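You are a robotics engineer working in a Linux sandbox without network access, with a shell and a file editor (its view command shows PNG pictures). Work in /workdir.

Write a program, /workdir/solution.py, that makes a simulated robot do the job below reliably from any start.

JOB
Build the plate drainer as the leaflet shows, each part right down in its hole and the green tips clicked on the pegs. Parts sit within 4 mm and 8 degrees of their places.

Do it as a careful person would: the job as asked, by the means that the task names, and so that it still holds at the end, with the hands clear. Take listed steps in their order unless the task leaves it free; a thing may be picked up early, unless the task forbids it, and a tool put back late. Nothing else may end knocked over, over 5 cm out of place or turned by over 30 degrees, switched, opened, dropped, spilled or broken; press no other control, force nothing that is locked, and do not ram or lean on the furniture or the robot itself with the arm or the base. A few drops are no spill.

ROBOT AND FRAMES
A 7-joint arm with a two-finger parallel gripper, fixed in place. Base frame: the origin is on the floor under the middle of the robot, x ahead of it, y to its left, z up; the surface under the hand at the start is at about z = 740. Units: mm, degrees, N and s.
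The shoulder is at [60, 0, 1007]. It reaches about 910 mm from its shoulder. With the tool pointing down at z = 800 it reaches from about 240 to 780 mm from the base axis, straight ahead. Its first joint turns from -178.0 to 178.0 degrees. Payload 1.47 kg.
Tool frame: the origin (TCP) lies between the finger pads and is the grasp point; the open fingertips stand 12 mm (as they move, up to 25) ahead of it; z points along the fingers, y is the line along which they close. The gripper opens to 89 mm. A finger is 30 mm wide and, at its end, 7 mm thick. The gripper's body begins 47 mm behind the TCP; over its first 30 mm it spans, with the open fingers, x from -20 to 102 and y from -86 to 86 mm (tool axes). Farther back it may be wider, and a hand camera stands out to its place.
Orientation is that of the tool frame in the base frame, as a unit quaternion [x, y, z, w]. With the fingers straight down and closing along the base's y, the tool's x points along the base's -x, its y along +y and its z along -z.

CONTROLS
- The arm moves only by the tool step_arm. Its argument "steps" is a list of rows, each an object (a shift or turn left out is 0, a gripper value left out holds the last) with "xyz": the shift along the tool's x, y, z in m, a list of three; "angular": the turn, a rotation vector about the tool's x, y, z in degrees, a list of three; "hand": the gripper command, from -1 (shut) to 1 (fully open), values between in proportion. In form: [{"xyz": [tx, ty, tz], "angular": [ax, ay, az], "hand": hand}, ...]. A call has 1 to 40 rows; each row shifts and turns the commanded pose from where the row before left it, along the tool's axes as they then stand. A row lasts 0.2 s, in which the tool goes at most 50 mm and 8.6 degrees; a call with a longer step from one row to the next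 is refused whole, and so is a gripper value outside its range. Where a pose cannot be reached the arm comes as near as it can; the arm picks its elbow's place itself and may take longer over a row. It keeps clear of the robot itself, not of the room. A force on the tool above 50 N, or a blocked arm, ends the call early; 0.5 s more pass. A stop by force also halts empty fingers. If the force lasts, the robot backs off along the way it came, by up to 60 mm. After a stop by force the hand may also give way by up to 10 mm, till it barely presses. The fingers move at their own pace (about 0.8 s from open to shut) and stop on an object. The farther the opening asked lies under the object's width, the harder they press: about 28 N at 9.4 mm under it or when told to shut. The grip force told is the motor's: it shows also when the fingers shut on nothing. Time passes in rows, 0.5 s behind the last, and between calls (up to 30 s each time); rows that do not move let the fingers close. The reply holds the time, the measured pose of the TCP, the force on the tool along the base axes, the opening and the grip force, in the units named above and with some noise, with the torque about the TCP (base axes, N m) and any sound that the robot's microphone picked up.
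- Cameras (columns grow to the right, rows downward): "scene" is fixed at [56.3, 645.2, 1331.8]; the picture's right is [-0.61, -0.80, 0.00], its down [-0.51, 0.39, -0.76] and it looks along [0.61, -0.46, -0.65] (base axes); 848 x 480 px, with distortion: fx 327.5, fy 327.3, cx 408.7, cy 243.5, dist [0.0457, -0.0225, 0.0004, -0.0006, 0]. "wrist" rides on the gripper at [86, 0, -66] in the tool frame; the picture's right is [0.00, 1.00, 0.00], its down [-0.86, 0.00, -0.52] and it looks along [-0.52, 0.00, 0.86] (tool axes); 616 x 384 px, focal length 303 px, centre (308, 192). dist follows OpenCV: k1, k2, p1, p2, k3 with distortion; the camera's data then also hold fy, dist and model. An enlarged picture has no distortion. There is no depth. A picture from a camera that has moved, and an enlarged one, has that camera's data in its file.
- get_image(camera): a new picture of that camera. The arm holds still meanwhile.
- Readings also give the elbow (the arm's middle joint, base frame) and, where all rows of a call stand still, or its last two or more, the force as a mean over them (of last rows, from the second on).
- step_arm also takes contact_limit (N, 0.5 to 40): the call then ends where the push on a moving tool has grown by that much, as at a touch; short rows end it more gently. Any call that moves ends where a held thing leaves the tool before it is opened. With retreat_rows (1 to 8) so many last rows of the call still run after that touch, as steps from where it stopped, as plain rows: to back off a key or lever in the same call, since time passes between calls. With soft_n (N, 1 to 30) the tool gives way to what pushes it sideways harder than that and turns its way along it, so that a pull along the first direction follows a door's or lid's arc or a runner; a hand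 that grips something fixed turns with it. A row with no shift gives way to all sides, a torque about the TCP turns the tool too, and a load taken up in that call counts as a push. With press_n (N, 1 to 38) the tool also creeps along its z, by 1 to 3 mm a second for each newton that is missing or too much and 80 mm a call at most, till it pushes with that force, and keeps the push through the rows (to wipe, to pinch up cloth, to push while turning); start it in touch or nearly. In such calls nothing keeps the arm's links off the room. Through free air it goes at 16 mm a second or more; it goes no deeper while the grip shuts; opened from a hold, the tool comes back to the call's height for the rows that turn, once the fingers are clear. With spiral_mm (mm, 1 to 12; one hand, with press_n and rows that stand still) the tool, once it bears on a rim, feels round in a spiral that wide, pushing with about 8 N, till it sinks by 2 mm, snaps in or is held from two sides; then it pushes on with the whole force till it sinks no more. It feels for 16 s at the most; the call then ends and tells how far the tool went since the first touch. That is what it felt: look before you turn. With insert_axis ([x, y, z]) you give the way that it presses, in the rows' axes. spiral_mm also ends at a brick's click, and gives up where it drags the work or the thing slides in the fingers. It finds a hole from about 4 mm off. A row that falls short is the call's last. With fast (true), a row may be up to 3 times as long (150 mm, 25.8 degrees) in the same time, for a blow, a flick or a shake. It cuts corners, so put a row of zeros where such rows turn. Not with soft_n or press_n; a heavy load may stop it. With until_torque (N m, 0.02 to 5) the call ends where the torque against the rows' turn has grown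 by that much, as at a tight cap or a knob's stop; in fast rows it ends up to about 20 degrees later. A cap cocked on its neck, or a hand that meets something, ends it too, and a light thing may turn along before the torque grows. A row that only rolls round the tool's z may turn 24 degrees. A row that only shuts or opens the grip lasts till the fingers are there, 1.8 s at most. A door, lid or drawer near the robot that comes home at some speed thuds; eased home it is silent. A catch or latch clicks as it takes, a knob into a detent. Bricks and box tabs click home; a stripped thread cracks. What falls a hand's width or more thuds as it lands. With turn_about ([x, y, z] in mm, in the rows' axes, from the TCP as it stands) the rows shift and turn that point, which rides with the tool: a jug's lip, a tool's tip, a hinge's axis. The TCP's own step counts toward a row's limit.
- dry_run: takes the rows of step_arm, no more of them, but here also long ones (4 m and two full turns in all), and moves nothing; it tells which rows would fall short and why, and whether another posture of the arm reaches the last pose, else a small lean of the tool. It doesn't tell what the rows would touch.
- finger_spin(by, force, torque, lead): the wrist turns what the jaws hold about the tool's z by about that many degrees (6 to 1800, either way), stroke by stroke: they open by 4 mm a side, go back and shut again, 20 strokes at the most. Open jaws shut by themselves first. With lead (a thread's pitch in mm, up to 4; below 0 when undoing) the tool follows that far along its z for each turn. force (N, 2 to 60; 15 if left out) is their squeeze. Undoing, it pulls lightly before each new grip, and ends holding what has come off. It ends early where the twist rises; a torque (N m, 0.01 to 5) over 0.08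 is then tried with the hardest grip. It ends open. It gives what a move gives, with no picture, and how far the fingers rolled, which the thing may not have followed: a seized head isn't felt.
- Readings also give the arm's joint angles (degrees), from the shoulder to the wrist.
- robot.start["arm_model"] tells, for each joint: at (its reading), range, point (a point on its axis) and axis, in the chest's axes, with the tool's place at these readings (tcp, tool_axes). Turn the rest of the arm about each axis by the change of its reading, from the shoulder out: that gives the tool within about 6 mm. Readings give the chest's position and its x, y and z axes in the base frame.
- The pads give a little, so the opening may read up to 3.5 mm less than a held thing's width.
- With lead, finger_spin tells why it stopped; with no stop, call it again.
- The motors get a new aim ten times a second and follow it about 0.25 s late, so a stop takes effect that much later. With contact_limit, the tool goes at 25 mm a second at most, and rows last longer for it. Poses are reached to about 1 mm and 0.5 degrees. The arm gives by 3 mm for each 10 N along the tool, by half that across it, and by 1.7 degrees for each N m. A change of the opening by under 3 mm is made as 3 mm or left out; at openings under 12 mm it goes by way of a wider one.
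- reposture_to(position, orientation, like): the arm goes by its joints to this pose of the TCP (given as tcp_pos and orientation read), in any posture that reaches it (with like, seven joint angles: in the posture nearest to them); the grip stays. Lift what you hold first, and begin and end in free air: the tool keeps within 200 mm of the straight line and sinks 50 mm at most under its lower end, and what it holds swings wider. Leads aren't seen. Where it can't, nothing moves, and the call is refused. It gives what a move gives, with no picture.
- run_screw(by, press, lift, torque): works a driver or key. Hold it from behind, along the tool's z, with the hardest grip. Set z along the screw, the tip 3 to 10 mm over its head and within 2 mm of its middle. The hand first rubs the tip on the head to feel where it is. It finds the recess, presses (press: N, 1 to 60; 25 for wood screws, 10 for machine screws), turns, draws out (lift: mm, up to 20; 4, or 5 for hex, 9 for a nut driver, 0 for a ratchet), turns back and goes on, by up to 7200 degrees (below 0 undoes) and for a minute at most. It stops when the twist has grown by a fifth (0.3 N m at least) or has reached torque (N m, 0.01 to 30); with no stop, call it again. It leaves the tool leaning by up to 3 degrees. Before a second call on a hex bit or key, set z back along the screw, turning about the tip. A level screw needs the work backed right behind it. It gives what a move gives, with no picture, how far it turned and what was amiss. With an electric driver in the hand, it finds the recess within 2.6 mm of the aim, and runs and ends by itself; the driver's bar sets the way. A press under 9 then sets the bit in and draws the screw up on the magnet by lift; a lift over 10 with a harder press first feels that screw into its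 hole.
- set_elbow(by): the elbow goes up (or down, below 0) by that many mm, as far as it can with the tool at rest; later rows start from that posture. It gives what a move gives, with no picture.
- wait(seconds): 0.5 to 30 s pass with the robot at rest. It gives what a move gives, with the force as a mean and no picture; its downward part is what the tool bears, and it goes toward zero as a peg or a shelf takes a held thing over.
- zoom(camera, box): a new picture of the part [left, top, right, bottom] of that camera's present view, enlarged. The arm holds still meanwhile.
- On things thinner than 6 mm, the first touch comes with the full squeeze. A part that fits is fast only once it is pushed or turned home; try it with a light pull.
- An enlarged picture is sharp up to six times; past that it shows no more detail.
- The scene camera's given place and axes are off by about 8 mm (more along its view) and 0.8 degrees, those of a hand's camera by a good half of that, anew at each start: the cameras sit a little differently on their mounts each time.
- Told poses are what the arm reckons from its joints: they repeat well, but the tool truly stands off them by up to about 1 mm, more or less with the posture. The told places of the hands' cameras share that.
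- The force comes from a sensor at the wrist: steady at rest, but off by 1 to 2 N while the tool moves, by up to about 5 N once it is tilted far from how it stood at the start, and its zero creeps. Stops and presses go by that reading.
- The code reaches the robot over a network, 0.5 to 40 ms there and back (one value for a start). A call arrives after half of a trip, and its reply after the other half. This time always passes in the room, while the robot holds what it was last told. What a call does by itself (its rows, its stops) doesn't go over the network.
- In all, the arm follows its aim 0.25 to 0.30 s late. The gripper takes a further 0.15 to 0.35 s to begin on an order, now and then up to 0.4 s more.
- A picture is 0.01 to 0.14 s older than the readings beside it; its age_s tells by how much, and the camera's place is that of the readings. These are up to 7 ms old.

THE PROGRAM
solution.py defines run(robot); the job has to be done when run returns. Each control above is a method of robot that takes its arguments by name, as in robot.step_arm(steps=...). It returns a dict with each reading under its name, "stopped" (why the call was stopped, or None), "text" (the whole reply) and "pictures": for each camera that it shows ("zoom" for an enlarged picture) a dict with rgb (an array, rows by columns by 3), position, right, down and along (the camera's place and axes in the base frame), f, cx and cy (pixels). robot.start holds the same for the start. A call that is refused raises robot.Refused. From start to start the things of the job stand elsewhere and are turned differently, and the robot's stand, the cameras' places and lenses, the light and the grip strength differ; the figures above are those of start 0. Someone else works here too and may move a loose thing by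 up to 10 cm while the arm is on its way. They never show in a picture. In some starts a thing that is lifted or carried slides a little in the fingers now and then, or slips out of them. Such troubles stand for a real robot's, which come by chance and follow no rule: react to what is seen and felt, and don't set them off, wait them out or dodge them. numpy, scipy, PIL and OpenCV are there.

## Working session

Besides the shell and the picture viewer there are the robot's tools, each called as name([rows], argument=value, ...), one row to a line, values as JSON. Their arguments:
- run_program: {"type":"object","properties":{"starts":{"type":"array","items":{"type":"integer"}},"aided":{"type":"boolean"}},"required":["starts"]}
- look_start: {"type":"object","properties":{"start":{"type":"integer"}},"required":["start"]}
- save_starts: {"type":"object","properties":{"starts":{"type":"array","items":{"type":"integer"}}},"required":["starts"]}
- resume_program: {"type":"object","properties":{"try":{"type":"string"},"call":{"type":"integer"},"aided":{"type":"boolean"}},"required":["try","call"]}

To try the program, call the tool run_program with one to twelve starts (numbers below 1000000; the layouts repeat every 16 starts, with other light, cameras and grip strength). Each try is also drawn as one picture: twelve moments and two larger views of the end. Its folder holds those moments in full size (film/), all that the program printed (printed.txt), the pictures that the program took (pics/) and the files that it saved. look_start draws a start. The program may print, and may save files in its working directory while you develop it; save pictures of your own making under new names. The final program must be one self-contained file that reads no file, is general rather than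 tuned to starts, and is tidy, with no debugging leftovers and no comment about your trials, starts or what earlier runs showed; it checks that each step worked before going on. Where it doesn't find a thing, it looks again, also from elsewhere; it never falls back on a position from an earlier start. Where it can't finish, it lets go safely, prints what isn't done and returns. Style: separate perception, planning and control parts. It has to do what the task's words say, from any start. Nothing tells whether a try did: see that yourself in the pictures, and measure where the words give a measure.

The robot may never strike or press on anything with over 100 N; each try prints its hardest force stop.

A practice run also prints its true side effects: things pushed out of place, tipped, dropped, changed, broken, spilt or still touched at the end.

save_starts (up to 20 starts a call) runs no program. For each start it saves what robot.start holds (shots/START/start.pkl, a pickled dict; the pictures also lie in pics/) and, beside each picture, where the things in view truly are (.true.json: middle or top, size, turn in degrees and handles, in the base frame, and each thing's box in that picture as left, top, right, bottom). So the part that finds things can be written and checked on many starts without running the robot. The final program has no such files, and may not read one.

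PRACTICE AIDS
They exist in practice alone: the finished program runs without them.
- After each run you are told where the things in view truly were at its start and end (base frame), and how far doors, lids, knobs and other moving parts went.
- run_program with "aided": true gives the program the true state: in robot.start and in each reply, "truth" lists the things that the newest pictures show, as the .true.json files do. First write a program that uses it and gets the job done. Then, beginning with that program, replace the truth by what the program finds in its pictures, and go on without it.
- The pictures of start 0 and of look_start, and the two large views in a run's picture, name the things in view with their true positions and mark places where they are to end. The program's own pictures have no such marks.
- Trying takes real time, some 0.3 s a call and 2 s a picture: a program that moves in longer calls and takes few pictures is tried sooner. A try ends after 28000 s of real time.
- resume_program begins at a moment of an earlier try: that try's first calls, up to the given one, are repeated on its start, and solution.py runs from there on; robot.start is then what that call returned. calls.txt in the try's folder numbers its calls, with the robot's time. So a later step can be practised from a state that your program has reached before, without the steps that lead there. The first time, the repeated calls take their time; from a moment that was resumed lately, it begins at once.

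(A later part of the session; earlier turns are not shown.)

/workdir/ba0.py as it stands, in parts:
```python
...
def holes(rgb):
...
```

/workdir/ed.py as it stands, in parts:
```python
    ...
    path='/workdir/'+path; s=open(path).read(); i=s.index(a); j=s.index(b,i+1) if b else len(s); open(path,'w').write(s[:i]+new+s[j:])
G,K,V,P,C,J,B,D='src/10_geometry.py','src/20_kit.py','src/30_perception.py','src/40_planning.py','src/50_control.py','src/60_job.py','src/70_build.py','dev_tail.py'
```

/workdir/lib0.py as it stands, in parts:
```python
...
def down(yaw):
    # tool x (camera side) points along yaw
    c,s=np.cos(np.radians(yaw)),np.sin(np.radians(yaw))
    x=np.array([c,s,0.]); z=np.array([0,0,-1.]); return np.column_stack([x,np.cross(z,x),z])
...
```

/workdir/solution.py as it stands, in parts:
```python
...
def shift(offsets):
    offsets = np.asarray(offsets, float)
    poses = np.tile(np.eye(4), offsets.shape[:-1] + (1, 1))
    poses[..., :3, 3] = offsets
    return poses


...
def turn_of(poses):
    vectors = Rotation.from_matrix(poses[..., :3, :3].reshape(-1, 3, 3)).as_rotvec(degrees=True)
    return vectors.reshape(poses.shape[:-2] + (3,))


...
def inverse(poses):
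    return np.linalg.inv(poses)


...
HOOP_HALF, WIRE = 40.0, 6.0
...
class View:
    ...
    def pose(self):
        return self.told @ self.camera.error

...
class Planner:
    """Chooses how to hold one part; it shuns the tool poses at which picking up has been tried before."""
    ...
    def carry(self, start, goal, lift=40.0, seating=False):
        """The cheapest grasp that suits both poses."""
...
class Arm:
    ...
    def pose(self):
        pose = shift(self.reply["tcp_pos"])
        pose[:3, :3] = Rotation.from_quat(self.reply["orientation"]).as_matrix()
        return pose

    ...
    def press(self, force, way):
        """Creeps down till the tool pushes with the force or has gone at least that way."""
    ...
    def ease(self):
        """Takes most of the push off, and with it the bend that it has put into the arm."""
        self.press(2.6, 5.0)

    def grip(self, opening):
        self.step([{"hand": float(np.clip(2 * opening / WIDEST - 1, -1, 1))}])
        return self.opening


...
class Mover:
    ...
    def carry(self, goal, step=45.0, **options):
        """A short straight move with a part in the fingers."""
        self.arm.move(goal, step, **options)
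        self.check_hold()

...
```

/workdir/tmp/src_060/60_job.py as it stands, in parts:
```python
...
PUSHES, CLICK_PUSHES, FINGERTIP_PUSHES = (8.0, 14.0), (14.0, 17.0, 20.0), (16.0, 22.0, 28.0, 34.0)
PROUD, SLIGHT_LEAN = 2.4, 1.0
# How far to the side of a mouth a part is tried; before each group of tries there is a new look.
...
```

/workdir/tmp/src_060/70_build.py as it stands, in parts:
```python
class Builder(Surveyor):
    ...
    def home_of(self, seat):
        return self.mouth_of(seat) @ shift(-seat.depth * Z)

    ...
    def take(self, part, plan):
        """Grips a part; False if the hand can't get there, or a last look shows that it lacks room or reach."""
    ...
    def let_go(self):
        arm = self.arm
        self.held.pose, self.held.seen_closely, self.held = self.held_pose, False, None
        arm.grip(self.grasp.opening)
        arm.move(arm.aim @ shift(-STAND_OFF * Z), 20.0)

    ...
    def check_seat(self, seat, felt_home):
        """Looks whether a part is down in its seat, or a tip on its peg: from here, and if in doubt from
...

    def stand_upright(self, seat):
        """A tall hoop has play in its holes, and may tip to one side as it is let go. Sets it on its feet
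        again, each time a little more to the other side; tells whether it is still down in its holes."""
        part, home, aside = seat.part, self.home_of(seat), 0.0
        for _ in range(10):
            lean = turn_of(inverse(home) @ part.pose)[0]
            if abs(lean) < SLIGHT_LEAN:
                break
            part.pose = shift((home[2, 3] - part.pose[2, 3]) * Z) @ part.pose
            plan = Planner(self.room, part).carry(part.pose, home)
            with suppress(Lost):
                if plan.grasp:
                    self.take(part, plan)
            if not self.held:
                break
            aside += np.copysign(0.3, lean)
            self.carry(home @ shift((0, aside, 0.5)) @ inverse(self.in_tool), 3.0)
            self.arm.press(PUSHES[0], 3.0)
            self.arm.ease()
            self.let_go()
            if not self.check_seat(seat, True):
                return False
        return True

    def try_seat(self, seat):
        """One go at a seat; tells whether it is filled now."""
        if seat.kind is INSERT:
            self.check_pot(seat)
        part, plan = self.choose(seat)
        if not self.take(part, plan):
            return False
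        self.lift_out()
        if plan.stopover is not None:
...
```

```bash
cd /workdir && cp tmp/final_060.py solution.py; for s in 241 228; do grep LEAN runs/062_start$s/log.txt | cut -c6- | sort -s -k1,1; echo; done
```

```text
D before -2.2 after -1.2 foot [ 0.1 -0.4  0. ] held [-1.   1.9 -0.3] 0.1 F [-2.3  0.8  2.5] toolz [-0.   -0.34 -0.94] True 8.0
D before 0.2 after -1.4 foot [ 0.1 -0.4  0. ] held [ 0.1  1.6 -0.1] 0.1 F [-2.3  0.4  3.5] toolz [ 0.   -0.34 -0.94] True 8.0
D before -1.7 after -1.0 foot [ 0.2 -0.5  0. ] held [0.2 1.5 0.1] -0.1 F [-2.5  0.6  2.7] toolz [ 0.   -0.34 -0.94] True 8.0
D before 3.4 after -1.4 foot [ 0.  -0.4  0. ] held [ 0.   1.  -0.2] -0.0 F [-1.7  0.8  3.5] toolz [-0.   -0.34 -0.94] True 8.0
D before -1.0 after -1.7 foot [ 0.3 -0.5  0. ] held [ 0.1  0.3 -0.1] -0.1 F [-0.8  0.8  2.3] toolz [-0.   -0.34 -0.94] True 8.0
D before 0.2 after -1.1 foot [ 0.2 -0.4  0. ] held [0.1 1.4 0.1] 0.2 F [-2.1  1.1  3. ] toolz [-0.   -0.34 -0.94] True 8.0
D before -0.9 after 3.0 foot [ 0.2 -0.4  1.3] held [ 0.3  1.  -0.1] -0.1 F [-1.6  0.4  2.9] toolz [ 0.   -0.34 -0.94] True 8.0
D before 2.8 after -1.0 foot [ 0.3 -0.4  0. ] held [ 0.   2.  -0.1] 0.3 F [0.1 1.1 3.1] toolz [ 0.   -0.34 -0.94] True 8.0
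D before -1.6 after -1.9 foot [ 0.2 -0.7  0. ] held [-0.2  0.5 -0.3] -0.1 F [-1.9  1.1  2.8] toolz [ 0.   -0.34 -0.94] True 8.0
F before -1.2 after 0.2 foot [ 0.2 -0.5  0. ] held [0.1 0.8 0.1] 0.2 F [-1.6  0.5  3.6] toolz [ 0.   -0.34 -0.94] True 8.0
F before -1.4 after -1.9 foot [-0.1 -0.5  0. ] held [-0.   2.2 -0.1] 0.2 F [-3.7  0.2  3.7] toolz [-0.   -0.34 -0.94] True 8.0
F before -1.9 after -1.7 foot [ 0.1 -0.6  0. ] held [-0.1  1.5 -0.2] -0.1 F [-2.3  0.8  2.8] toolz [ 0.   -0.34 -0.94] True 8.0
F before -1.4 after 0.2 foot [ 0.2 -0.3  0. ] held [-0.1  0.6  0.2] -0.1 F [-0.1  0.5  2.6] toolz [-0.   -0.34 -0.94] True 8.0
F before 0.1 after -1.0 foot [ 0.4 -0.4  0. ] held [-0.1  0.9 -0. ] 0.1 F [-1.7  0.8  2. ] toolz [-0.   -0.34 -0.94] True 8.0
F before 0.4 after 0.2 foot [ 0.3 -0.4  0. ] held [-0.3  1.5 -0.4] 0.2 F [-0.4  0.4  2.9] toolz [-0.   -0.34 -0.94] True 8.0
F before -1.1 after -0.9 foot [ 0.4 -0.6  0. ] held [-0.3  1.6 -0.2] -0.1 F [-1.4  0.7  2.7] toolz [ 0.   -0.34 -0.94] True 8.0
F before 0.4 after 2.8 foot [ 0.3 -0.6  0. ] held [-0.1  0.3 -0.1] -0.1 F [-0.5  0.6  2.6] toolz [-0.   -0.34 -0.94] True 8.0
F before 0.2 after -1.6 foot [ 0.2 -0.4  0. ] held [0.2 0.9 0.1] 0.1 F [-0.6  1.4  3.2] toolz [ 0.   -0.34 -0.94] True 8.0
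G before 0.2 after 0.2 foot [-0.2 -0.2  0. ] held [0.1 0.  0.7] 0.1 F [-0.1 -0.1 -0.6] toolz [-0.   -0.34 -0.94] True 8.0
G before 0.2 after 0.2 foot [-0.1 -0.3  0. ] held [-1.3 -0.4  0.4] -0.0 F [-1.2  0.6  0. ] toolz [-0.01 -0.34 -0.94] True 8.0
G before -1.0 after 3.9 foot [-0.  -0.1  0. ] held [-0.4 -0.6  0.6] -0.4 F [-1.1  0.1 -0.7] toolz [-0.   -0.35 -0.94] True 8.0
G before 3.9 after 3.4 foot [ 0.1 -0.3  0. ] held [ 0.2 -0.8  1.4] -0.2 F [-0.7  0.4  0.4] toolz [ 0.   -0.35 -0.94] True 8.0
G before 0.2 after 0.1 foot [ 0.2 -0.2  0. ] held [-0.3 -0.4  0.6] -0.2 F [-0.6 -0.1  0.1] toolz [-0.   -0.34 -0.94] True 8.0
G before -1.7 after 0.4 foot [ 0.5 -0.8  0. ] held [-1.4  0.4  0.7] -0.1 F [-1.5  0.9 -0.5] toolz [-0.   -0.34 -0.94] True 8.0
G before 3.0 after 0.4 foot [-0.2  0.1  0. ] held [-0.2 -0.1  0.8] 0.0 F [-0.6  0.3  0.3] toolz [-0.   -0.34 -0.94] True 8.0
G before -1.0 after 0.2 foot [-0.1 -0.3  0. ] held [0.2 0.5 1.5] 0.1 F [-0.6  0.7 -0.6] toolz [ 0.   -0.34 -0.94] True 8.0
G before -1.9 after 0.3 foot [ 0.3 -0.4  0. ] held [-0.2  0.3  1.7] -0.1 F [-0.1  0.8 -0.8] toolz [ 0.   -0.34 -0.94] True 8.0

D before 0.5 after 0.2 foot [ 0.3 -0.5 -0. ] held [ 0.6  0.3 -0.1] -0.0 F [0.3 0.7 2.6] toolz [ 0.01 -0.34 -0.94] True 7.9
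D before 0.1 after -2.0 foot [ 0.1 -0.4  0. ] held [ 0.1  0.6 -0.4] 0.0 F [0.5 1.1 2.7] toolz [ 0.   -0.34 -0.94] True 7.9
D before -1.5 after 2.0 foot [ 0.1 -0.5 -0. ] held [-0.3  0.6  0.1] -0.0 F [0.4 1.3 2.4] toolz [-0.   -0.34 -0.94] True 7.9
D before 1.8 after -2.0 foot [ 0.2 -0.6 -0. ] held [ 0.1  0.8 -0.5] 0.0 F [0.3 1.1 2.6] toolz [ 0.   -0.34 -0.94] True 7.9
D before -1.5 after -1.9 foot [ 0.2 -0.4 -0. ] held [ 0.2  0.3 -0.3] -0.1 F [0.4 0.8 2.5] toolz [ 0.   -0.34 -0.94] True 7.9
D before -1.8 after -1.7 foot [ 0.4 -0.8 -0. ] held [ 1.1  0.1 -0.1] -0.2 F [-0.   0.8  2.7] toolz [ 0.01 -0.35 -0.94] True 7.9
D before -1.6 after -1.5 foot [ 0.3 -0.5 -0. ] held [ 0.4 -0.3 -0.2] -0.3 F [0.2 0.6 2.3] toolz [ 0.   -0.35 -0.94] True 7.9
D before -1.7 after 0.1 foot [ 0.3 -0.5 -0. ] held [ 0.4  0.3 -0. ] -0.1 F [0.3 0.7 2.3] toolz [ 0.   -0.34 -0.94] True 7.9
D before -1.2 after -1.8 foot [ 0.3 -0.3 -0. ] held [ 0.9  1.  -0. ] 0.1 F [-0.6  0.7  3.4] toolz [ 0.   -0.34 -0.94] True 7.9
F before 0.2 after -1.3 foot [ 0.3 -0.6 -0. ] held [ 0.   0.5 -0.1] 0.1 F [0.4 1.1 2.4] toolz [ 0.   -0.34 -0.94] True 7.9
F before -2.0 after -3.1 foot [ 0.1 -0.5 -0. ] held [-0.1  0.4 -0.4] 0.1 F [0.1 1.1 2.4] toolz [-0.   -0.34 -0.94] True 7.9
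F before -3.1 after -1.5 foot [ 0.2 -0.7 -0. ] held [-0.2  0.3 -0.3] 0.1 F [0.8 0.8 2.5] toolz [-0.   -0.34 -0.94] True 7.9
F before -2.0 after -1.7 foot [ 0.3 -0.4 -0. ] held [ 0.3  1.1 -0.4] 0.0 F [-0.1  0.9  2.5] toolz [ 0.   -0.34 -0.94] True 7.9
F before 0.1 after -1.5 foot [ 0.2 -0.4 -0. ] held [ 0.   0.1 -0.1] 0.2 F [0.3 0.8 2.2] toolz [-0.   -0.34 -0.94] True 7.9
F before 0.1 after -1.8 foot [ 0.1 -0.7 -0. ] held [ 0.5  0.2 -0.2] 0.0 F [-0.   1.1  2.5] toolz [ 0.01 -0.34 -0.94] True 7.9
F before -1.7 after -1.6 foot [ 0.3 -0.8 -0. ] held [-0.1  0.  -0.1] -0.0 F [-0.2  1.1  2.4] toolz [-0.   -0.34 -0.94] True 7.9
F before 3.5 after -1.7 foot [ 0.2 -0.7 -0. ] held [-0.   0.3 -0.7] -0.0 F [-0.1  1.1  2.8] toolz [-0.   -0.34 -0.94] True 7.9
F before -0.0 after -1.2 foot [ 0.4 -0.3 -0. ] held [ 0.5  0.3 -0.3] 0.1 F [0.6 0.4 2.8] toolz [-0.   -0.34 -0.94] True 7.9
G before -1.3 after 3.4 foot [ 0.1 -0.2  0. ] held [-0.8 -0.3  0.6] -0.3 F [ 1.3  0.6 -0.8] toolz [-0.01 -0.35 -0.94] True 7.9
G before 3.4 after 0.1 foot [-0.1 -0.2 -0. ] held [-0.  -0.   0.6] 0.1 F [ 1.   0.3 -0.2] toolz [ 0.   -0.34 -0.94] True 7.9
G before 2.0 after 0.1 foot [ 0.2 -0.2 -0. ] held [-0.3  0.2  0.5] 0.1 F [1.3 0.8 0. ] toolz [-0.   -0.34 -0.94] True 7.9
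G before 0.1 after 1.8 foot [ 0.1 -0.3 -0. ] held [-0.3 -0.2  1. ] -0.0 F [1.6 0.7 0.2] toolz [-0.   -0.34 -0.94] True 7.9
G before -1.7 after 0.1 foot [-0.  -0.3 -0. ] held [0.  0.1 0.9] 0.2 F [ 1.2  0.9 -0.6] toolz [ 0.   -0.34 -0.94] True 7.9
G before -1.9 after 0.1 foot [ 0.3 -0.3  0. ] held [-0.6  0.2  0.7] -0.0 F [ 0.9  0.6 -0.3] toolz [-0.   -0.34 -0.94] True 7.9
G before -1.5 after 3.5 foot [ 0.3 -0.   0. ] held [-0.3  0.2  1.4] -0.1 F [ 0.8  1.  -0.3] toolz [-0.   -0.34 -0.94] True 7.9
G before 0.1 after -0.0 foot [ 0.2 -0.5 -0. ] held [-0.1 -0.6  0.7] -0.2 F [ 1.1  0.2 -0.1] toolz [-0.   -0.35 -0.94] True 7.9
G before -1.8 after 2.5 foot [ 0.1 -0.2 -0. ] held [-0.1  0.   0.8] -0.3 F [ 0.9  0.4 -0.4] toolz [-0.   -0.35 -0.94] True 7.9
```

```bash
cd /workdir && python3 - <<'E'
p='src/70_build.py'; s=open(p).read()
a=s.index('    def stand_upright'); b=s.index('    def try_seat')
s=s[:a]+'''    def stand_upright(self, seat):
        """A tall hoop has play in its holes, and may tip to one side as it is let go. Sets it on its feet
        again, between barely opened pads; tells whether it is still down in its holes."""
        part, home = seat.part, self.home_of(seat)
        # Slanted pads nudge the bar one way if it is let go loose, and the other way if it is pressed down.
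        for pressed in (False, False, True) * 5:
            if abs(turn_of(inverse(home) @ part.pose)[0]) < SLIGHT_LEAN:
                break
            part.pose = shift((home[2, 3] - part.pose[2, 3]) * Z) @ part.pose
            plan = Planner(self.room, part).carry(part.pose, home)
            with suppress(Lost):
                if plan.grasp:
                    self.take(part, plan)
            if not self.held:
                break
            self.carry(shift(Z) @ home @ inverse(self.in_tool), 3.0)
            if pressed:
                self.arm.press(PUSHES[0], 3.0)
                self.arm.ease()
            else:
                self.arm.grip(WIRE + 2.2)
            self.let_go()
            if not self.check_seat(seat, True):
                return False
        return True

'''+s[b:]
s=s.replace("again, between barely opened pads; tells","again till it stays upright; tells")
open(p,'w').write(s)
p='src/60_job.py'; s=open(p).read()
s=s.replace("PROUD, SLIGHT_LEAN = 2.4, 1.0","PROUD, SLIGHT_LEAN = 2.4, 0.8")
open(p,'w').write(s)
E
./build.sh && awk 'length>120' solution.py; python3 -m py_compile solution.py && diff tmp/final_060.py solution.py; cp solution.py tmp/final_063.py
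```

```text
1756c1756
< PROUD, SLIGHT_LEAN = 2.4, 1.0
---
> PROUD, SLIGHT_LEAN = 2.4, 0.8
2307,2311c2307,2311
<         again, each time a little more to the other side; tells whether it is still down in its holes."""
<         part, home, aside = seat.part, self.home_of(seat), 0.0
<         for _ in range(10):
<             lean = turn_of(inverse(home) @ part.pose)[0]
<             if abs(lean) < SLIGHT_LEAN:
---
>         again till it stays upright; tells whether it is still down in its holes."""
>         part, home = seat.part, self.home_of(seat)
>         # Slanted pads nudge the bar one way if it is let go loose, and the other way if it is pressed down.
>         for pressed in (False, False, True) * 5:
>             if abs(turn_of(inverse(home) @ part.pose)[0]) < SLIGHT_LEAN:
2320,2323c2320,2325
<             aside += np.copysign(0.3, lean)
<             self.carry(home @ shift((0, aside, 0.5)) @ inverse(self.in_tool), 3.0)
<             self.arm.press(PUSHES[0], 3.0)
<             self.arm.ease()
---
>             self.carry(shift(Z) @ home @ inverse(self.in_tool), 3.0)
>             if pressed:
>                 self.arm.press(PUSHES[0], 3.0)
>                 self.arm.ease()
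>             else:
>                 self.arm.grip(WIRE + 2.2)
```

run_program(starts=[243,245,246,247,248,249,250,251,252,256,257,260])

```text
start 243: the program ran to its end; ended at 737 s after 506 calls; force stops 0; side effects: none; picture: runs/063_start243/film.png
truly, at the start (base frame, mm): tall plate hoop middle [128.0, 635.0, 804.0], turned -45.0 degrees; tall plate hoop middle [175.0, 589.0, 804.0], turned -45.0 degrees; tall plate hoop middle [198.0, 565.0, 804.0], turned -45.0 degrees; tall plate hoop middle [245.0, 519.0, 804.0], turned -45.0 degrees; low saucer hoop middle [154.0, 610.0, 788.0], turned -45.0 degrees; low saucer hoop middle [224.0, 540.0, 788.0], turned -45.0 degrees; low saucer hoop middle [271.0, 493.0, 788.0], turned -45.0 degrees; glass peg middle [548.0, 152.0, 807.0], turned -45.0 degrees; glass peg middle [588.0, 112.0, 807.0], turned -45.0 degrees; glass peg middle [627.0, 73.0, 807.0], turned -45.0 degrees; glass peg middle [667.0, 33.0, 807.0], turned -45.0 degrees; cutlery pot middle [854.0, 239.0, 768.0], turned 127.0 degrees; pot drain insert middle [662.0, 194.0, 809.0], turned 133.0 degrees; peg tip middle [552.0, 100.0, 761.0], turned 32.0 degrees; peg tip middle [501.0, 23.0, 761.0], turned 26.0 degrees; peg tip middle [519.0, -39.0, 749.0], turned -41.0 degrees
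truly, at the end (base frame, mm): tall plate hoop middle [361.0, 361.0, 812.0], turned -45.0 degrees; tall plate hoop middle [340.0, 382.0, 812.0], turned -45.0 degrees; tall plate hoop middle [318.0, 403.0, 812.0], turned -45.0 degrees; tall plate hoop middle [297.0, 425.0, 812.0], turned -45.0 degrees; low saucer hoop middle [425.0, 297.0, 796.0], turned -45.0 degrees; low saucer hoop middle [404.0, 319.0, 796.0], turned -45.0 degrees; low saucer hoop middle [382.0, 340.0, 796.0], turned 135.0 degrees; glass peg middle [391.0, 483.0, 815.0], turned 1.0 degrees; glass peg middle [447.0, 427.0, 815.0], turned -136.0 degrees; glass peg middle [504.0, 370.0, 815.0], turned 163.0 degrees; glass peg middle [561.0, 314.0, 815.0], turned -138.0 degrees; cutlery pot middle [481.0, 241.0, 805.0], turned 10.0 degrees; pot drain insert middle [480.0, 241.0, 821.0], turned 147.0 degrees; peg tip middle [391.0, 483.0, 872.0], turned -55.0 degrees; peg tip middle [447.0, 427.0, 872.0], turned -147.0 degrees; peg tip middle [561.0, 314.0, 872.0], turned 150.0 degrees
The plate drainer is built.

start 245: the program ran to its end; ended at 637 s after 406 calls; force stops 0; side effects: none; picture: runs/063_start245/film.png
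truly, at the start (base frame, mm): tall plate hoop middle [440.0, 558.0, 804.0], turned -90.0 degrees; tall plate hoop middle [440.0, 492.0, 804.0], turned -90.0 degrees; tall plate hoop middle [440.0, 459.0, 804.0], turned -90.0 degrees; tall plate hoop middle [440.0, 393.0, 804.0], turned -90.0 degrees; low saucer hoop middle [440.0, 522.0, 788.0], turned -90.0 degrees; low saucer hoop middle [440.0, 423.0, 788.0], turned -90.0 degrees; low saucer hoop middle [440.0, 357.0, 788.0], turned -90.0 degrees; glass peg middle [395.0, -80.0, 807.0], turned -90.0 degrees; glass peg middle [395.0, -136.0, 807.0], turned -90.0 degrees; glass peg middle [395.0, -192.0, 807.0], turned -90.0 degrees; glass peg middle [395.0, -248.0, 807.0], turned -90.0 degrees; cutlery pot middle [507.0, -186.0, 797.0], turned 89.0 degrees; pot drain insert middle [594.0, -136.0, 809.0], turned -162.0 degrees; peg tip middle [312.0, 0.0, 761.0], turned 146.0 degrees; peg tip middle [357.0, -101.0, 761.0], turned 135.0 degrees; peg tip middle [272.0, -202.0, 761.0], turned -18.0 degrees
truly, at the end (base frame, mm): tall plate hoop middle [411.0, 200.0, 812.0], turned -90.0 degrees; tall plate hoop middle [411.0, 230.0, 812.0], turned -90.0 degrees; tall plate hoop middle [411.0, 260.0, 812.0], turned -90.0 degrees; tall plate hoop middle [411.0, 290.0, 812.0], turned -90.0 degrees; low saucer hoop middle [411.0, 110.0, 796.0], turned -90.0 degrees; low saucer hoop middle [410.0, 140.0, 796.0], turned -90.0 degrees; low saucer hoop middle [411.0, 171.0, 796.0], turned 90.0 degrees; glass peg middle [518.0, 265.0, 815.0], turned 35.0 degrees; glass peg middle [519.0, 185.0, 815.0], turned 106.0 degrees; glass peg middle [518.0, 105.0, 815.0], turned 154.0 degrees; glass peg middle [518.0, 25.0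, 815.0], turned 91.0 degrees; cutlery pot middle [410.0, 30.0, 805.0], turned -173.0 degrees; pot drain insert middle [409.0, 30.0, 821.0], turned 152.0 degrees; peg tip middle [518.0, 265.0, 871.0], turned 176.0 degrees; peg tip middle [519.0, 185.0, 872.0], turned 153.0 degrees; peg tip middle [518.0, 105.0, 871.0], turned 44.0 degrees
The plate drainer is built.

start 246: the program ran to its end; ended at 1023 s after 572 calls; force stops 0; side effects: none; picture: runs/063_start246/film.png
truly, at the start (base frame, mm): tall plate hoop middle [22.0, 741.0, 804.0], turned -45.0 degrees; tall plate hoop middle [69.0, 695.0, 804.0], turned -45.0 degrees; tall plate hoop middle [92.0, 671.0, 804.0], turned -45.0 degrees; tall plate hoop middle [139.0, 625.0, 804.0], turned -45.0 degrees; low saucer hoop middle [48.0, 716.0, 788.0], turned -45.0 degrees; low saucer hoop middle [118.0, 646.0, 788.0], turned -45.0 degrees; low saucer hoop middle [165.0, 599.0, 788.0], turned -45.0 degrees; glass peg middle [442.0, 258.0, 807.0], turned -45.0 degrees; glass peg middle [482.0, 218.0, 807.0], turned -45.0 degrees; glass peg middle [521.0, 179.0, 807.0], turned -45.0 degrees; glass peg middle [561.0, 139.0, 807.0], turned -45.0 degrees; cutlery pot middle [565.0, 306.0, 797.0], turned -150.0 degrees; pot drain insert middle [696.0, 432.0, 756.0], turned 130.0 degrees; peg tip middle [345.0, 238.0, 761.0], turned -74.0 degrees; peg tip middle [409.0, 126.0, 761.0], turned 70.0 degrees; peg tip middle [495.0, 158.0, 761.0], turned 49.0 degrees
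truly, at the end (base frame, mm): tall plate hoop middle [255.0, 467.0, 812.0], turned -45.0 degrees; tall plate hoop middle [234.0, 489.0, 812.0], turned -45.0 degrees; tall plate hoop middle [212.0, 509.0, 812.0], turned -45.0 degrees; tall plate hoop middle [194.0, 528.0, 812.0], turned -45.0 degrees; low saucer hoop middle [319.0, 404.0, 796.0], turned -45.0 degrees; low saucer hoop middle [298.0, 425.0, 796.0], turned -45.0 degrees; low saucer hoop middle [276.0, 445.0, 796.0], turned 135.0 degrees; glass peg middle [285.0, 589.0, 815.0], turned -43.0 degrees; glass peg middle [342.0, 533.0, 815.0], turned -82.0 degrees; glass peg middle [399.0, 476.0, 815.0], turned -57.0 degrees; glass peg middle [455.0, 419.0, 815.0], turned -51.0 degrees; cutlery pot middle [375.0, 346.0, 805.0], turned -62.0 degrees; pot drain insert middle [374.0, 346.0, 821.0], turned -84.0 degrees; peg tip middle [285.0, 589.0, 872.0], turned -106.0 degrees; peg tip middle [342.0, 533.0, 871.0], turned 72.0 degrees; peg tip middle [399.0, 476.0, 871.0], turned 112.0 degrees
The plate drainer is built.

start 247: the program ran to its end; ended at 647 s after 447 calls; force stops 0; side effects: none; picture: runs/063_start247/film.png
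truly, at the start (base frame, mm): tall plate hoop middle [22.0, 741.0, 804.0], turned -45.0 degrees; tall plate hoop middle [69.0, 695.0, 804.0], turned -45.0 degrees; tall plate hoop middle [92.0, 671.0, 804.0], turned -45.0 degrees; tall plate hoop middle [139.0, 625.0, 804.0], turned -45.0 degrees; low saucer hoop middle [48.0, 716.0, 788.0], turned -45.0 degrees; low saucer hoop middle [118.0, 646.0, 788.0], turned -45.0 degrees; low saucer hoop middle [165.0, 599.0, 788.0], turned -45.0 degrees; glass peg middle [442.0, 258.0, 807.0], turned -45.0 degrees; glass peg middle [482.0, 218.0, 807.0], turned -45.0 degrees; glass peg middle [521.0, 179.0, 807.0], turned -45.0 degrees; glass peg middle [561.0, 139.0, 807.0], turned -45.0 degrees; cutlery pot middle [514.0, 302.0, 797.0], turned -38.0 degrees; pot drain insert middle [625.0, 304.0, 809.0], turned 119.0 degrees; peg tip middle [312.0, 257.0, 761.0], turned 86.0 degrees; peg tip middle [425.0, 210.0, 761.0], turned -124.0 degrees; peg tip middle [507.0, 135.0, 761.0], turned -102.0 degrees
truly, at the end (base frame, mm): tall plate hoop middle [255.0, 467.0, 812.0], turned -45.0 degrees; tall plate hoop middle [234.0, 488.0, 812.0], turned -45.0 degrees; tall plate hoop middle [212.0, 510.0, 812.0], turned -45.0 degrees; tall plate hoop middle [191.0, 531.0, 812.0], turned -45.0 degrees; low saucer hoop middle [319.0, 403.0, 796.0], turned -45.0 degrees; low saucer hoop middle [296.0, 426.0, 796.0], turned -45.0 degrees; low saucer hoop middle [277.0, 446.0, 796.0], turned 135.0 degrees; glass peg middle [285.0, 589.0, 815.0], turned 126.0 degrees; glass peg middle [341.0, 533.0, 815.0], turned -53.0 degrees; glass peg middle [398.0, 476.0, 815.0], turned -39.0 degrees; glass peg middle [455.0, 419.0,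 815.0], turned -24.0 degrees; cutlery pot middle [375.0, 347.0, 805.0], turned -24.0 degrees; pot drain insert middle [375.0, 347.0, 821.0], turned 137.0 degrees; peg tip middle [285.0, 589.0, 872.0], turned 122.0 degrees; peg tip middle [341.0, 533.0, 872.0], turned -91.0 degrees; peg tip middle [398.0, 476.0, 872.0], turned -10.0 degrees
The plate drainer is built.

start 248: the program ran to its end; ended at 703 s after 488 calls; force stops 0; side effects: none; picture: runs/063_start248/film.png
truly, at the start (base frame, mm): tall plate hoop middle [93.0, 741.0, 804.0], turned -45.0 degrees; tall plate hoop middle [140.0, 695.0, 804.0], turned -45.0 degrees; tall plate hoop middle [163.0, 671.0, 804.0], turned -45.0 degrees; tall plate hoop middle [210.0, 625.0, 804.0], turned -45.0 degrees; low saucer hoop middle [119.0, 716.0, 788.0], turned -45.0 degrees; low saucer hoop middle [189.0, 646.0, 788.0], turned -45.0 degrees; low saucer hoop middle [235.0, 599.0, 788.0], turned -45.0 degrees; glass peg middle [513.0, 258.0, 807.0], turned -45.0 degrees; glass peg middle [552.0, 218.0, 807.0], turned -45.0 degrees; glass peg middle [592.0, 179.0, 807.0], turned -45.0 degrees; glass peg middle [631.0, 139.0, 807.0], turned -45.0 degrees; cutlery pot middle [651.0, 354.0, 797.0], turned 13.0 degrees; pot drain insert middle [736.0, 306.0, 809.0], turned -1.0 degrees; peg tip middle [451.0, 236.0, 761.0], turned -35.0 degrees; peg tip middle [507.0, 190.0, 761.0], turned -63.0 degrees; peg tip middle [523.0, 97.0, 761.0], turned 73.0 degrees
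truly, at the end (base frame, mm): tall plate hoop middle [326.0, 467.0, 812.0], turned -45.0 degrees; tall plate hoop middle [305.0, 488.0, 812.0], turned -45.0 degrees; tall plate hoop middle [283.0, 510.0, 812.0], turned -45.0 degrees; tall plate hoop middle [262.0, 531.0, 812.0], turned -45.0 degrees; low saucer hoop middle [389.0, 404.0, 796.0], turned -45.0 degrees; low saucer hoop middle [368.0, 424.0, 796.0], turned -45.0 degrees; low saucer hoop middle [347.0, 445.0, 796.0], turned 135.0 degrees; glass peg middle [356.0, 589.0, 815.0], turned 114.0 degrees; glass peg middle [412.0, 532.0, 815.0], turned 121.0 degrees; glass peg middle [469.0, 476.0, 815.0], turned 102.0 degrees; glass peg middle [526.0, 419.0, 815.0], turned -14.0 degrees; cutlery pot middle [445.0, 347.0, 805.0], turned 58.0 degrees; pot drain insert middle [444.0, 346.0, 821.0], turned 29.0 degrees; peg tip middle [356.0, 589.0, 872.0], turned 178.0 degrees; peg tip middle [412.0, 533.0, 872.0], turned 88.0 degrees; peg tip middle [469.0, 476.0, 871.0], turned -67.0 degrees
The plate drainer is built.

start 249: the program ran to its end; ended at 716 s after 473 calls; force stops 0; side effects: none; picture: runs/063_start249/film.png
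truly, at the start (base frame, mm): tall plate hoop middle [-13.0, 777.0, 804.0], turned -45.0 degrees; tall plate hoop middle [34.0, 730.0, 804.0], turned -45.0 degrees; tall plate hoop middle [57.0, 707.0, 804.0], turned -45.0 degrees; tall plate hoop middle [104.0, 660.0, 804.0], turned -45.0 degrees; low saucer hoop middle [13.0, 751.0, 788.0], turned -45.0 degrees; low saucer hoop middle [83.0, 681.0, 788.0], turned -45.0 degrees; low saucer hoop middle [129.0, 634.0, 788.0], turned -45.0 degrees; glass peg middle [407.0, 293.0, 807.0], turned -45.0 degrees; glass peg middle [446.0, 254.0, 807.0], turned -45.0 degrees; glass peg middle [486.0, 214.0, 807.0], turned -45.0 degrees; glass peg middle [525.0, 175.0, 807.0], turned -45.0 degrees; cutlery pot middle [527.0, 405.0, 797.0], turned -13.0 degrees; pot drain insert middle [580.0, 290.0, 809.0], turned -45.0 degrees; peg tip middle [274.0, 267.0, 761.0], turned -48.0 degrees; peg tip middle [327.0, 175.0, 751.0], turned 91.0 degrees; peg tip middle [450.0, 200.0, 761.0], turned -139.0 degrees
truly, at the end (base frame, mm): tall plate hoop middle [220.0, 502.0, 812.0], turned -45.0 degrees; tall plate hoop middle [199.0, 523.0, 812.0], turned -45.0 degrees; tall plate hoop middle [177.0, 544.0, 812.0], turned -45.0 degrees; tall plate hoop middle [156.0, 566.0, 812.0], turned -45.0 degrees; low saucer hoop middle [260.0, 461.0, 796.0], turned -45.0 degrees; low saucer hoop middle [240.0, 481.0, 796.0], turned -45.0 degrees; low saucer hoop middle [283.0, 438.0, 796.0], turned -45.0 degrees; glass peg middle [363.0, 511.0, 815.0], turned 33.0 degrees; glass peg middle [420.0, 454.0, 815.0], turned 49.0 degrees; cutlery pot middle [340.0, 382.0, 805.0], turned 122.0 degrees; pot drain insert middle [340.0, 382.0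, 821.0], turned -68.0 degrees; peg tip middle [250.0, 624.0, 872.0], turned 3.0 degrees; peg tip middle [306.0, 568.0, 872.0], turned 49.0 degrees; peg tip middle [363.0, 511.0, 871.0], turned -49.0 degrees; peg tip middle [420.0, 454.0, 872.0], turned 73.0 degrees; drainer base middle [286.0, 491.0, 763.0], turned -45.0 degrees
The plate drainer is built.

start 250: the program ran to its end; ended at 826 s after 532 calls; force stops 0; side effects: none; picture: runs/063_start250/film.png
truly, at the start (base frame, mm): tall plate hoop middle [93.0, 741.0, 804.0], turned -45.0 degrees; tall plate hoop middle [140.0, 695.0, 804.0], turned -45.0 degrees; tall plate hoop middle [163.0, 671.0, 804.0], turned -45.0 degrees; tall plate hoop middle [210.0, 625.0, 804.0], turned -45.0 degrees; low saucer hoop middle [119.0, 716.0, 788.0], turned -45.0 degrees; low saucer hoop middle [189.0, 646.0, 788.0], turned -45.0 degrees; low saucer hoop middle [235.0, 599.0, 788.0], turned -45.0 degrees; glass peg middle [513.0, 258.0, 807.0], turned -45.0 degrees; glass peg middle [552.0, 218.0, 807.0], turned -45.0 degrees; glass peg middle [592.0, 179.0, 807.0], turned -45.0 degrees; glass peg middle [631.0, 139.0, 807.0], turned -45.0 degrees; cutlery pot middle [615.0, 325.0, 797.0], turned -45.0 degrees; pot drain insert middle [765.0, 445.0, 756.0], turned -46.0 degrees; peg tip middle [417.0, 197.0, 761.0], turned 140.0 degrees; peg tip middle [474.0, 116.0, 761.0], turned 119.0 degrees; peg tip middle [520.0, 87.0, 761.0], turned -166.0 degrees
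truly, at the end (base frame, mm): tall plate hoop middle [326.0, 467.0, 812.0], turned -45.0 degrees; tall plate hoop middle [304.0, 487.0, 812.0], turned -45.0 degrees; tall plate hoop middle [282.0, 509.0, 812.0], turned -45.0 degrees; tall plate hoop middle [262.0, 531.0, 812.0], turned -45.0 degrees; low saucer hoop middle [390.0, 402.0, 796.0], turned -45.0 degrees; low saucer hoop middle [366.0, 426.0, 796.0], turned -45.0 degrees; low saucer hoop middle [347.0, 445.0, 796.0], turned 135.0 degrees; glass peg middle [355.0, 589.0, 815.0], turned 176.0 degrees; glass peg middle [412.0, 533.0, 815.0], turned -9.0 degrees; glass peg middle [469.0, 476.0, 815.0], turned -15.0 degrees; glass peg middle [525.0, 420.0, 815.0], turned -14.0 degrees; cutlery pot middle [445.0, 347.0, 805.0], turned 93.0 degrees; pot drain insert middle [445.0, 347.0, 821.0], turned 128.0 degrees; peg tip middle [355.0, 589.0, 872.0], turned 62.0 degrees; peg tip middle [412.0, 533.0, 872.0], turned 114.0 degrees; peg tip middle [469.0, 476.0, 872.0], turned 124.0 degrees
The plate drainer is built.

start 251: the program ran to its end; ended at 719 s after 486 calls; force stops 0; side effects: none; picture: runs/063_start251/film.png
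truly, at the start (base frame, mm): tall plate hoop middle [164.0, 671.0, 804.0], turned -45.0 degrees; tall plate hoop middle [210.0, 624.0, 804.0], turned -45.0 degrees; tall plate hoop middle [234.0, 601.0, 804.0], turned -45.0 degrees; tall plate hoop middle [280.0, 554.0, 804.0], turned -45.0 degrees; low saucer hoop middle [190.0, 645.0, 788.0], turned -45.0 degrees; low saucer hoop middle [260.0, 575.0, 788.0], turned -45.0 degrees; low saucer hoop middle [306.0, 528.0, 788.0], turned -45.0 degrees; glass peg middle [583.0, 187.0, 807.0], turned -45.0 degrees; glass peg middle [623.0, 148.0, 807.0], turned -45.0 degrees; glass peg middle [663.0, 108.0, 807.0], turned -45.0 degrees; glass peg middle [702.0, 69.0, 807.0], turned -45.0 degrees; cutlery pot middle [634.0, 252.0, 797.0], turned -133.0 degrees; pot drain insert middle [730.0, 158.0, 809.0], turned 161.0 degrees; peg tip middle [427.0, 123.0, 749.0], turned -47.0 degrees; peg tip middle [547.0, 49.0, 761.0], turned 67.0 degrees; peg tip middle [622.0, 29.0, 761.0], turned 133.0 degrees
truly, at the end (base frame, mm): tall plate hoop middle [397.0, 396.0, 812.0], turned -45.0 degrees; tall plate hoop middle [375.0, 418.0, 812.0], turned -45.0 degrees; tall plate hoop middle [354.0, 439.0, 812.0], turned -45.0 degrees; tall plate hoop middle [333.0, 460.0, 812.0], turned -45.0 degrees; low saucer hoop middle [460.0, 333.0, 796.0], turned -45.0 degrees; low saucer hoop middle [437.0, 355.0, 796.0], turned -45.0 degrees; low saucer hoop middle [416.0, 376.0, 796.0], turned 135.0 degrees; glass peg middle [427.0, 519.0, 815.0], turned 56.0 degrees; glass peg middle [483.0, 462.0, 815.0], turned -99.0 degrees; glass peg middle [539.0, 406.0, 815.0], turned 54.0 degrees; glass peg middle [597.0, 348.0, 815.0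], turned 47.0 degrees; cutlery pot middle [516.0, 275.0, 805.0], turned 178.0 degrees; pot drain insert middle [515.0, 275.0, 821.0], turned 178.0 degrees; peg tip middle [596.0, 348.0, 872.0], turned 166.0 degrees; peg tip middle [427.0, 519.0, 871.0], turned -7.0 degrees; peg tip middle [483.0, 462.0, 872.0], turned 49.0 degrees
The plate drainer is built.

start 252: the program ran to its end; ended at 750 s after 497 calls; force stops 0; side effects: none; picture: runs/063_start252/film.png
truly, at the start (base frame, mm): tall plate hoop middle [490.0, 558.0, 804.0], turned -90.0 degrees; tall plate hoop middle [490.0, 492.0, 804.0], turned -90.0 degrees; tall plate hoop middle [490.0, 459.0, 804.0], turned -90.0 degrees; tall plate hoop middle [490.0, 393.0, 804.0], turned -90.0 degrees; low saucer hoop middle [490.0, 522.0, 788.0], turned -90.0 degrees; low saucer hoop middle [490.0, 423.0, 788.0], turned -90.0 degrees; low saucer hoop middle [490.0, 357.0, 788.0], turned -90.0 degrees; glass peg middle [445.0, -80.0, 807.0], turned -90.0 degrees; glass peg middle [445.0, -136.0, 807.0], turned -90.0 degrees; glass peg middle [445.0, -192.0, 807.0], turned -90.0 degrees; glass peg middle [445.0, -248.0, 807.0], turned -90.0 degrees; cutlery pot middle [574.0, -86.0, 797.0], turned -73.0 degrees; pot drain insert middle [528.0, -221.0, 809.0], turned -179.0 degrees; peg tip middle [392.0, -118.0, 761.0], turned 93.0 degrees; peg tip middle [408.0, -163.0, 761.0], turned 163.0 degrees; peg tip middle [352.0, -198.0, 761.0], turned -153.0 degrees
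truly, at the end (base frame, mm): tall plate hoop middle [460.0, 200.0, 812.0], turned -90.0 degrees; tall plate hoop middle [461.0, 230.0, 812.0], turned -90.0 degrees; tall plate hoop middle [460.0, 260.0, 812.0], turned -90.0 degrees; tall plate hoop middle [461.0, 290.0, 812.0], turned -90.0 degrees; low saucer hoop middle [459.0, 110.0, 796.0], turned -90.0 degrees; low saucer hoop middle [461.0, 140.0, 796.0], turned -90.0 degrees; low saucer hoop middle [461.0, 169.0, 796.0], turned 90.0 degrees; glass peg middle [568.0, 265.0, 815.0], turned 49.0 degrees; glass peg middle [568.0, 185.0, 815.0], turned 62.0 degrees; glass peg middle [568.0, 105.0, 815.0], turned 60.0 degrees; glass peg middle [568.0, 25.0, 815.0], turned 2.0 degrees; cutlery pot middle [459.0, 30.0, 805.0], turned 42.0 degrees; pot drain insert middle [458.0, 31.0, 821.0], turned -58.0 degrees; peg tip middle [568.0, 265.0, 872.0], turned 44.0 degrees; peg tip middle [568.0, 185.0, 872.0], turned -167.0 degrees; peg tip middle [568.0, 105.0, 872.0], turned 12.0 degrees
The plate drainer is built.

start 256: the program ran to its end; ended at 747 s after 487 calls; force stops 0; side effects: none; picture: runs/063_start256/film.png
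truly, at the start (base frame, mm): tall plate hoop middle [490.0, 558.0, 804.0], turned -90.0 degrees; tall plate hoop middle [490.0, 492.0, 804.0], turned -90.0 degrees; tall plate hoop middle [490.0, 459.0, 804.0], turned -90.0 degrees; tall plate hoop middle [490.0, 393.0, 804.0], turned -90.0 degrees; low saucer hoop middle [490.0, 522.0, 788.0], turned -90.0 degrees; low saucer hoop middle [490.0, 423.0, 788.0], turned -90.0 degrees; low saucer hoop middle [490.0, 357.0, 788.0], turned -90.0 degrees; glass peg middle [445.0, -80.0, 807.0], turned -90.0 degrees; glass peg middle [445.0, -136.0, 807.0], turned -90.0 degrees; glass peg middle [445.0, -192.0, 807.0], turned -90.0 degrees; glass peg middle [445.0, -248.0, 807.0], turned -90.0 degrees; cutlery pot middle [726.0, -227.0, 768.0], turned 90.0 degrees; pot drain insert middle [565.0, -230.0, 809.0], turned 33.0 degrees; peg tip middle [302.0, -67.0, 751.0], turned -9.0 degrees; peg tip middle [304.0, -163.0, 751.0], turned 109.0 degrees; peg tip middle [368.0, -226.0, 761.0], turned 91.0 degrees
truly, at the end (base frame, mm): tall plate hoop middle [460.0, 200.0, 812.0], turned -90.0 degrees; tall plate hoop middle [459.0, 229.0, 812.0], turned -90.0 degrees; tall plate hoop middle [460.0, 260.0, 812.0], turned -90.0 degrees; tall plate hoop middle [460.0, 290.0, 812.0], turned -90.0 degrees; low saucer hoop middle [460.0, 109.0, 796.0], turned -90.0 degrees; low saucer hoop middle [460.0, 140.0, 796.0], turned -90.0 degrees; low saucer hoop middle [459.0, 172.0, 796.0], turned 90.0 degrees; glass peg middle [568.0, 265.0, 815.0], turned 56.0 degrees; glass peg middle [568.0, 185.0, 815.0], turned 69.0 degrees; glass peg middle [568.0, 104.0, 815.0], turned 68.0 degrees; glass peg middle [568.0, 24.0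, 815.0], turned 72.0 degrees; cutlery pot middle [461.0, 29.0, 805.0], turned 72.0 degrees; pot drain insert middle [461.0, 30.0, 821.0], turned 15.0 degrees; peg tip middle [568.0, 265.0, 872.0], turned 75.0 degrees; peg tip middle [568.0, 185.0, 872.0], turned -61.0 degrees; peg tip middle [568.0, 104.0, 872.0], turned -136.0 degrees
The plate drainer is built.

start 257: the program ran to its end; ended at 686 s after 459 calls; force stops 0; side effects: none; picture: runs/063_start257/film.png
truly, at the start (base frame, mm): tall plate hoop middle [-13.0, 777.0, 804.0], turned -45.0 degrees; tall plate hoop middle [34.0, 730.0, 804.0], turned -45.0 degrees; tall plate hoop middle [57.0, 707.0, 804.0], turned -45.0 degrees; tall plate hoop middle [104.0, 660.0, 804.0], turned -45.0 degrees; low saucer hoop middle [13.0, 751.0, 788.0], turned -45.0 degrees; low saucer hoop middle [83.0, 681.0, 788.0], turned -45.0 degrees; low saucer hoop middle [129.0, 634.0, 788.0], turned -45.0 degrees; glass peg middle [407.0, 293.0, 807.0], turned -45.0 degrees; glass peg middle [446.0, 254.0, 807.0], turned -45.0 degrees; glass peg middle [486.0, 214.0, 807.0], turned -45.0 degrees; glass peg middle [525.0, 175.0, 807.0], turned -45.0 degrees; cutlery pot middle [607.0, 363.0, 797.0], turned 128.0 degrees; pot drain insert middle [547.0, 286.0, 809.0], turned -134.0 degrees; peg tip middle [273.0, 294.0, 761.0], turned 113.0 degrees; peg tip middle [349.0, 175.0, 761.0], turned -77.0 degrees; peg tip middle [457.0, 200.0, 761.0], turned -60.0 degrees
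truly, at the end (base frame, mm): tall plate hoop middle [219.0, 502.0, 812.0], turned -45.0 degrees; tall plate hoop middle [199.0, 523.0, 812.0], turned -45.0 degrees; tall plate hoop middle [177.0, 544.0, 812.0], turned -45.0 degrees; tall plate hoop middle [156.0, 566.0, 812.0], turned -45.0 degrees; low saucer hoop middle [261.0, 462.0, 796.0], turned 135.0 degrees; low saucer hoop middle [241.0, 481.0, 796.0], turned -45.0 degrees; low saucer hoop middle [283.0, 438.0, 796.0], turned -45.0 degrees; glass peg middle [250.0, 625.0, 815.0], turned 50.0 degrees; glass peg middle [306.0, 568.0, 815.0], turned -53.0 degrees; glass peg middle [363.0, 512.0, 815.0], turned -19.0 degrees; glass peg middle [419.0, 455.0, 815.0], turned -39.0 degrees; cutlery pot middle [340.0, 382.0, 805.0], turned 12.0 degrees; pot drain insert middle [340.0, 382.0, 821.0], turned 120.0 degrees; peg tip middle [250.0, 625.0, 872.0], turned 69.0 degrees; peg tip middle [306.0, 568.0, 871.0], turned 32.0 degrees; peg tip middle [363.0, 512.0, 871.0], turned -15.0 degrees
The plate drainer is built.

start 260: the program ran to its end; ended at 755 s after 491 calls; force stops 0; side effects: none; picture: runs/063_start260/film.png
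truly, at the start (base frame, mm): tall plate hoop middle [93.0, 671.0, 804.0], turned -45.0 degrees; tall plate hoop middle [140.0, 624.0, 804.0], turned -45.0 degrees; tall plate hoop middle [163.0, 601.0, 804.0], turned -45.0 degrees; tall plate hoop middle [210.0, 554.0, 804.0], turned -45.0 degrees; low saucer hoop middle [119.0, 645.0, 788.0], turned -45.0 degrees; low saucer hoop middle [189.0, 575.0, 788.0], turned -45.0 degrees; low saucer hoop middle [235.0, 528.0, 788.0], turned -45.0 degrees; glass peg middle [513.0, 187.0, 807.0], turned -45.0 degrees; glass peg middle [552.0, 148.0, 807.0], turned -45.0 degrees; glass peg middle [592.0, 108.0, 807.0], turned -45.0 degrees; glass peg middle [631.0, 69.0, 807.0], turned -45.0 degrees; cutlery pot middle [592.0, 261.0, 797.0], turned 106.0 degrees; pot drain insert middle [720.0, 246.0, 809.0], turned -57.0 degrees; peg tip middle [398.0, 101.0, 751.0], turned 157.0 degrees; peg tip middle [499.0, 107.0, 761.0], turned -98.0 degrees; peg tip middle [501.0, -4.0, 749.0], turned -53.0 degrees
truly, at the end (base frame, mm): tall plate hoop middle [326.0, 396.0, 812.0], turned -45.0 degrees; tall plate hoop middle [305.0, 418.0, 812.0], turned -45.0 degrees; tall plate hoop middle [283.0, 439.0, 812.0], turned -45.0 degrees; tall plate hoop middle [262.0, 460.0, 812.0], turned -45.0 degrees; low saucer hoop middle [389.0, 332.0, 796.0], turned -45.0 degrees; low saucer hoop middle [368.0, 353.0, 796.0], turned -45.0 degrees; low saucer hoop middle [346.0, 374.0, 796.0], turned 135.0 degrees; glass peg middle [356.0, 518.0, 815.0], turned -67.0 degrees; glass peg middle [412.0, 462.0, 815.0], turned -65.0 degrees; glass peg middle [469.0, 405.0, 815.0], turned -66.0 degrees; glass peg middle [525.0, 349.0,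 815.0], turned 97.0 degrees; cutlery pot middle [445.0, 276.0, 805.0], turned 169.0 degrees; pot drain insert middle [445.0, 275.0, 821.0], turned 65.0 degrees; peg tip middle [412.0, 462.0, 872.0], turned 157.0 degrees; peg tip middle [469.0, 405.0, 872.0], turned -149.0 degrees; peg tip middle [356.0, 518.0, 872.0], turned -135.0 degrees
The plate drainer is built.
```

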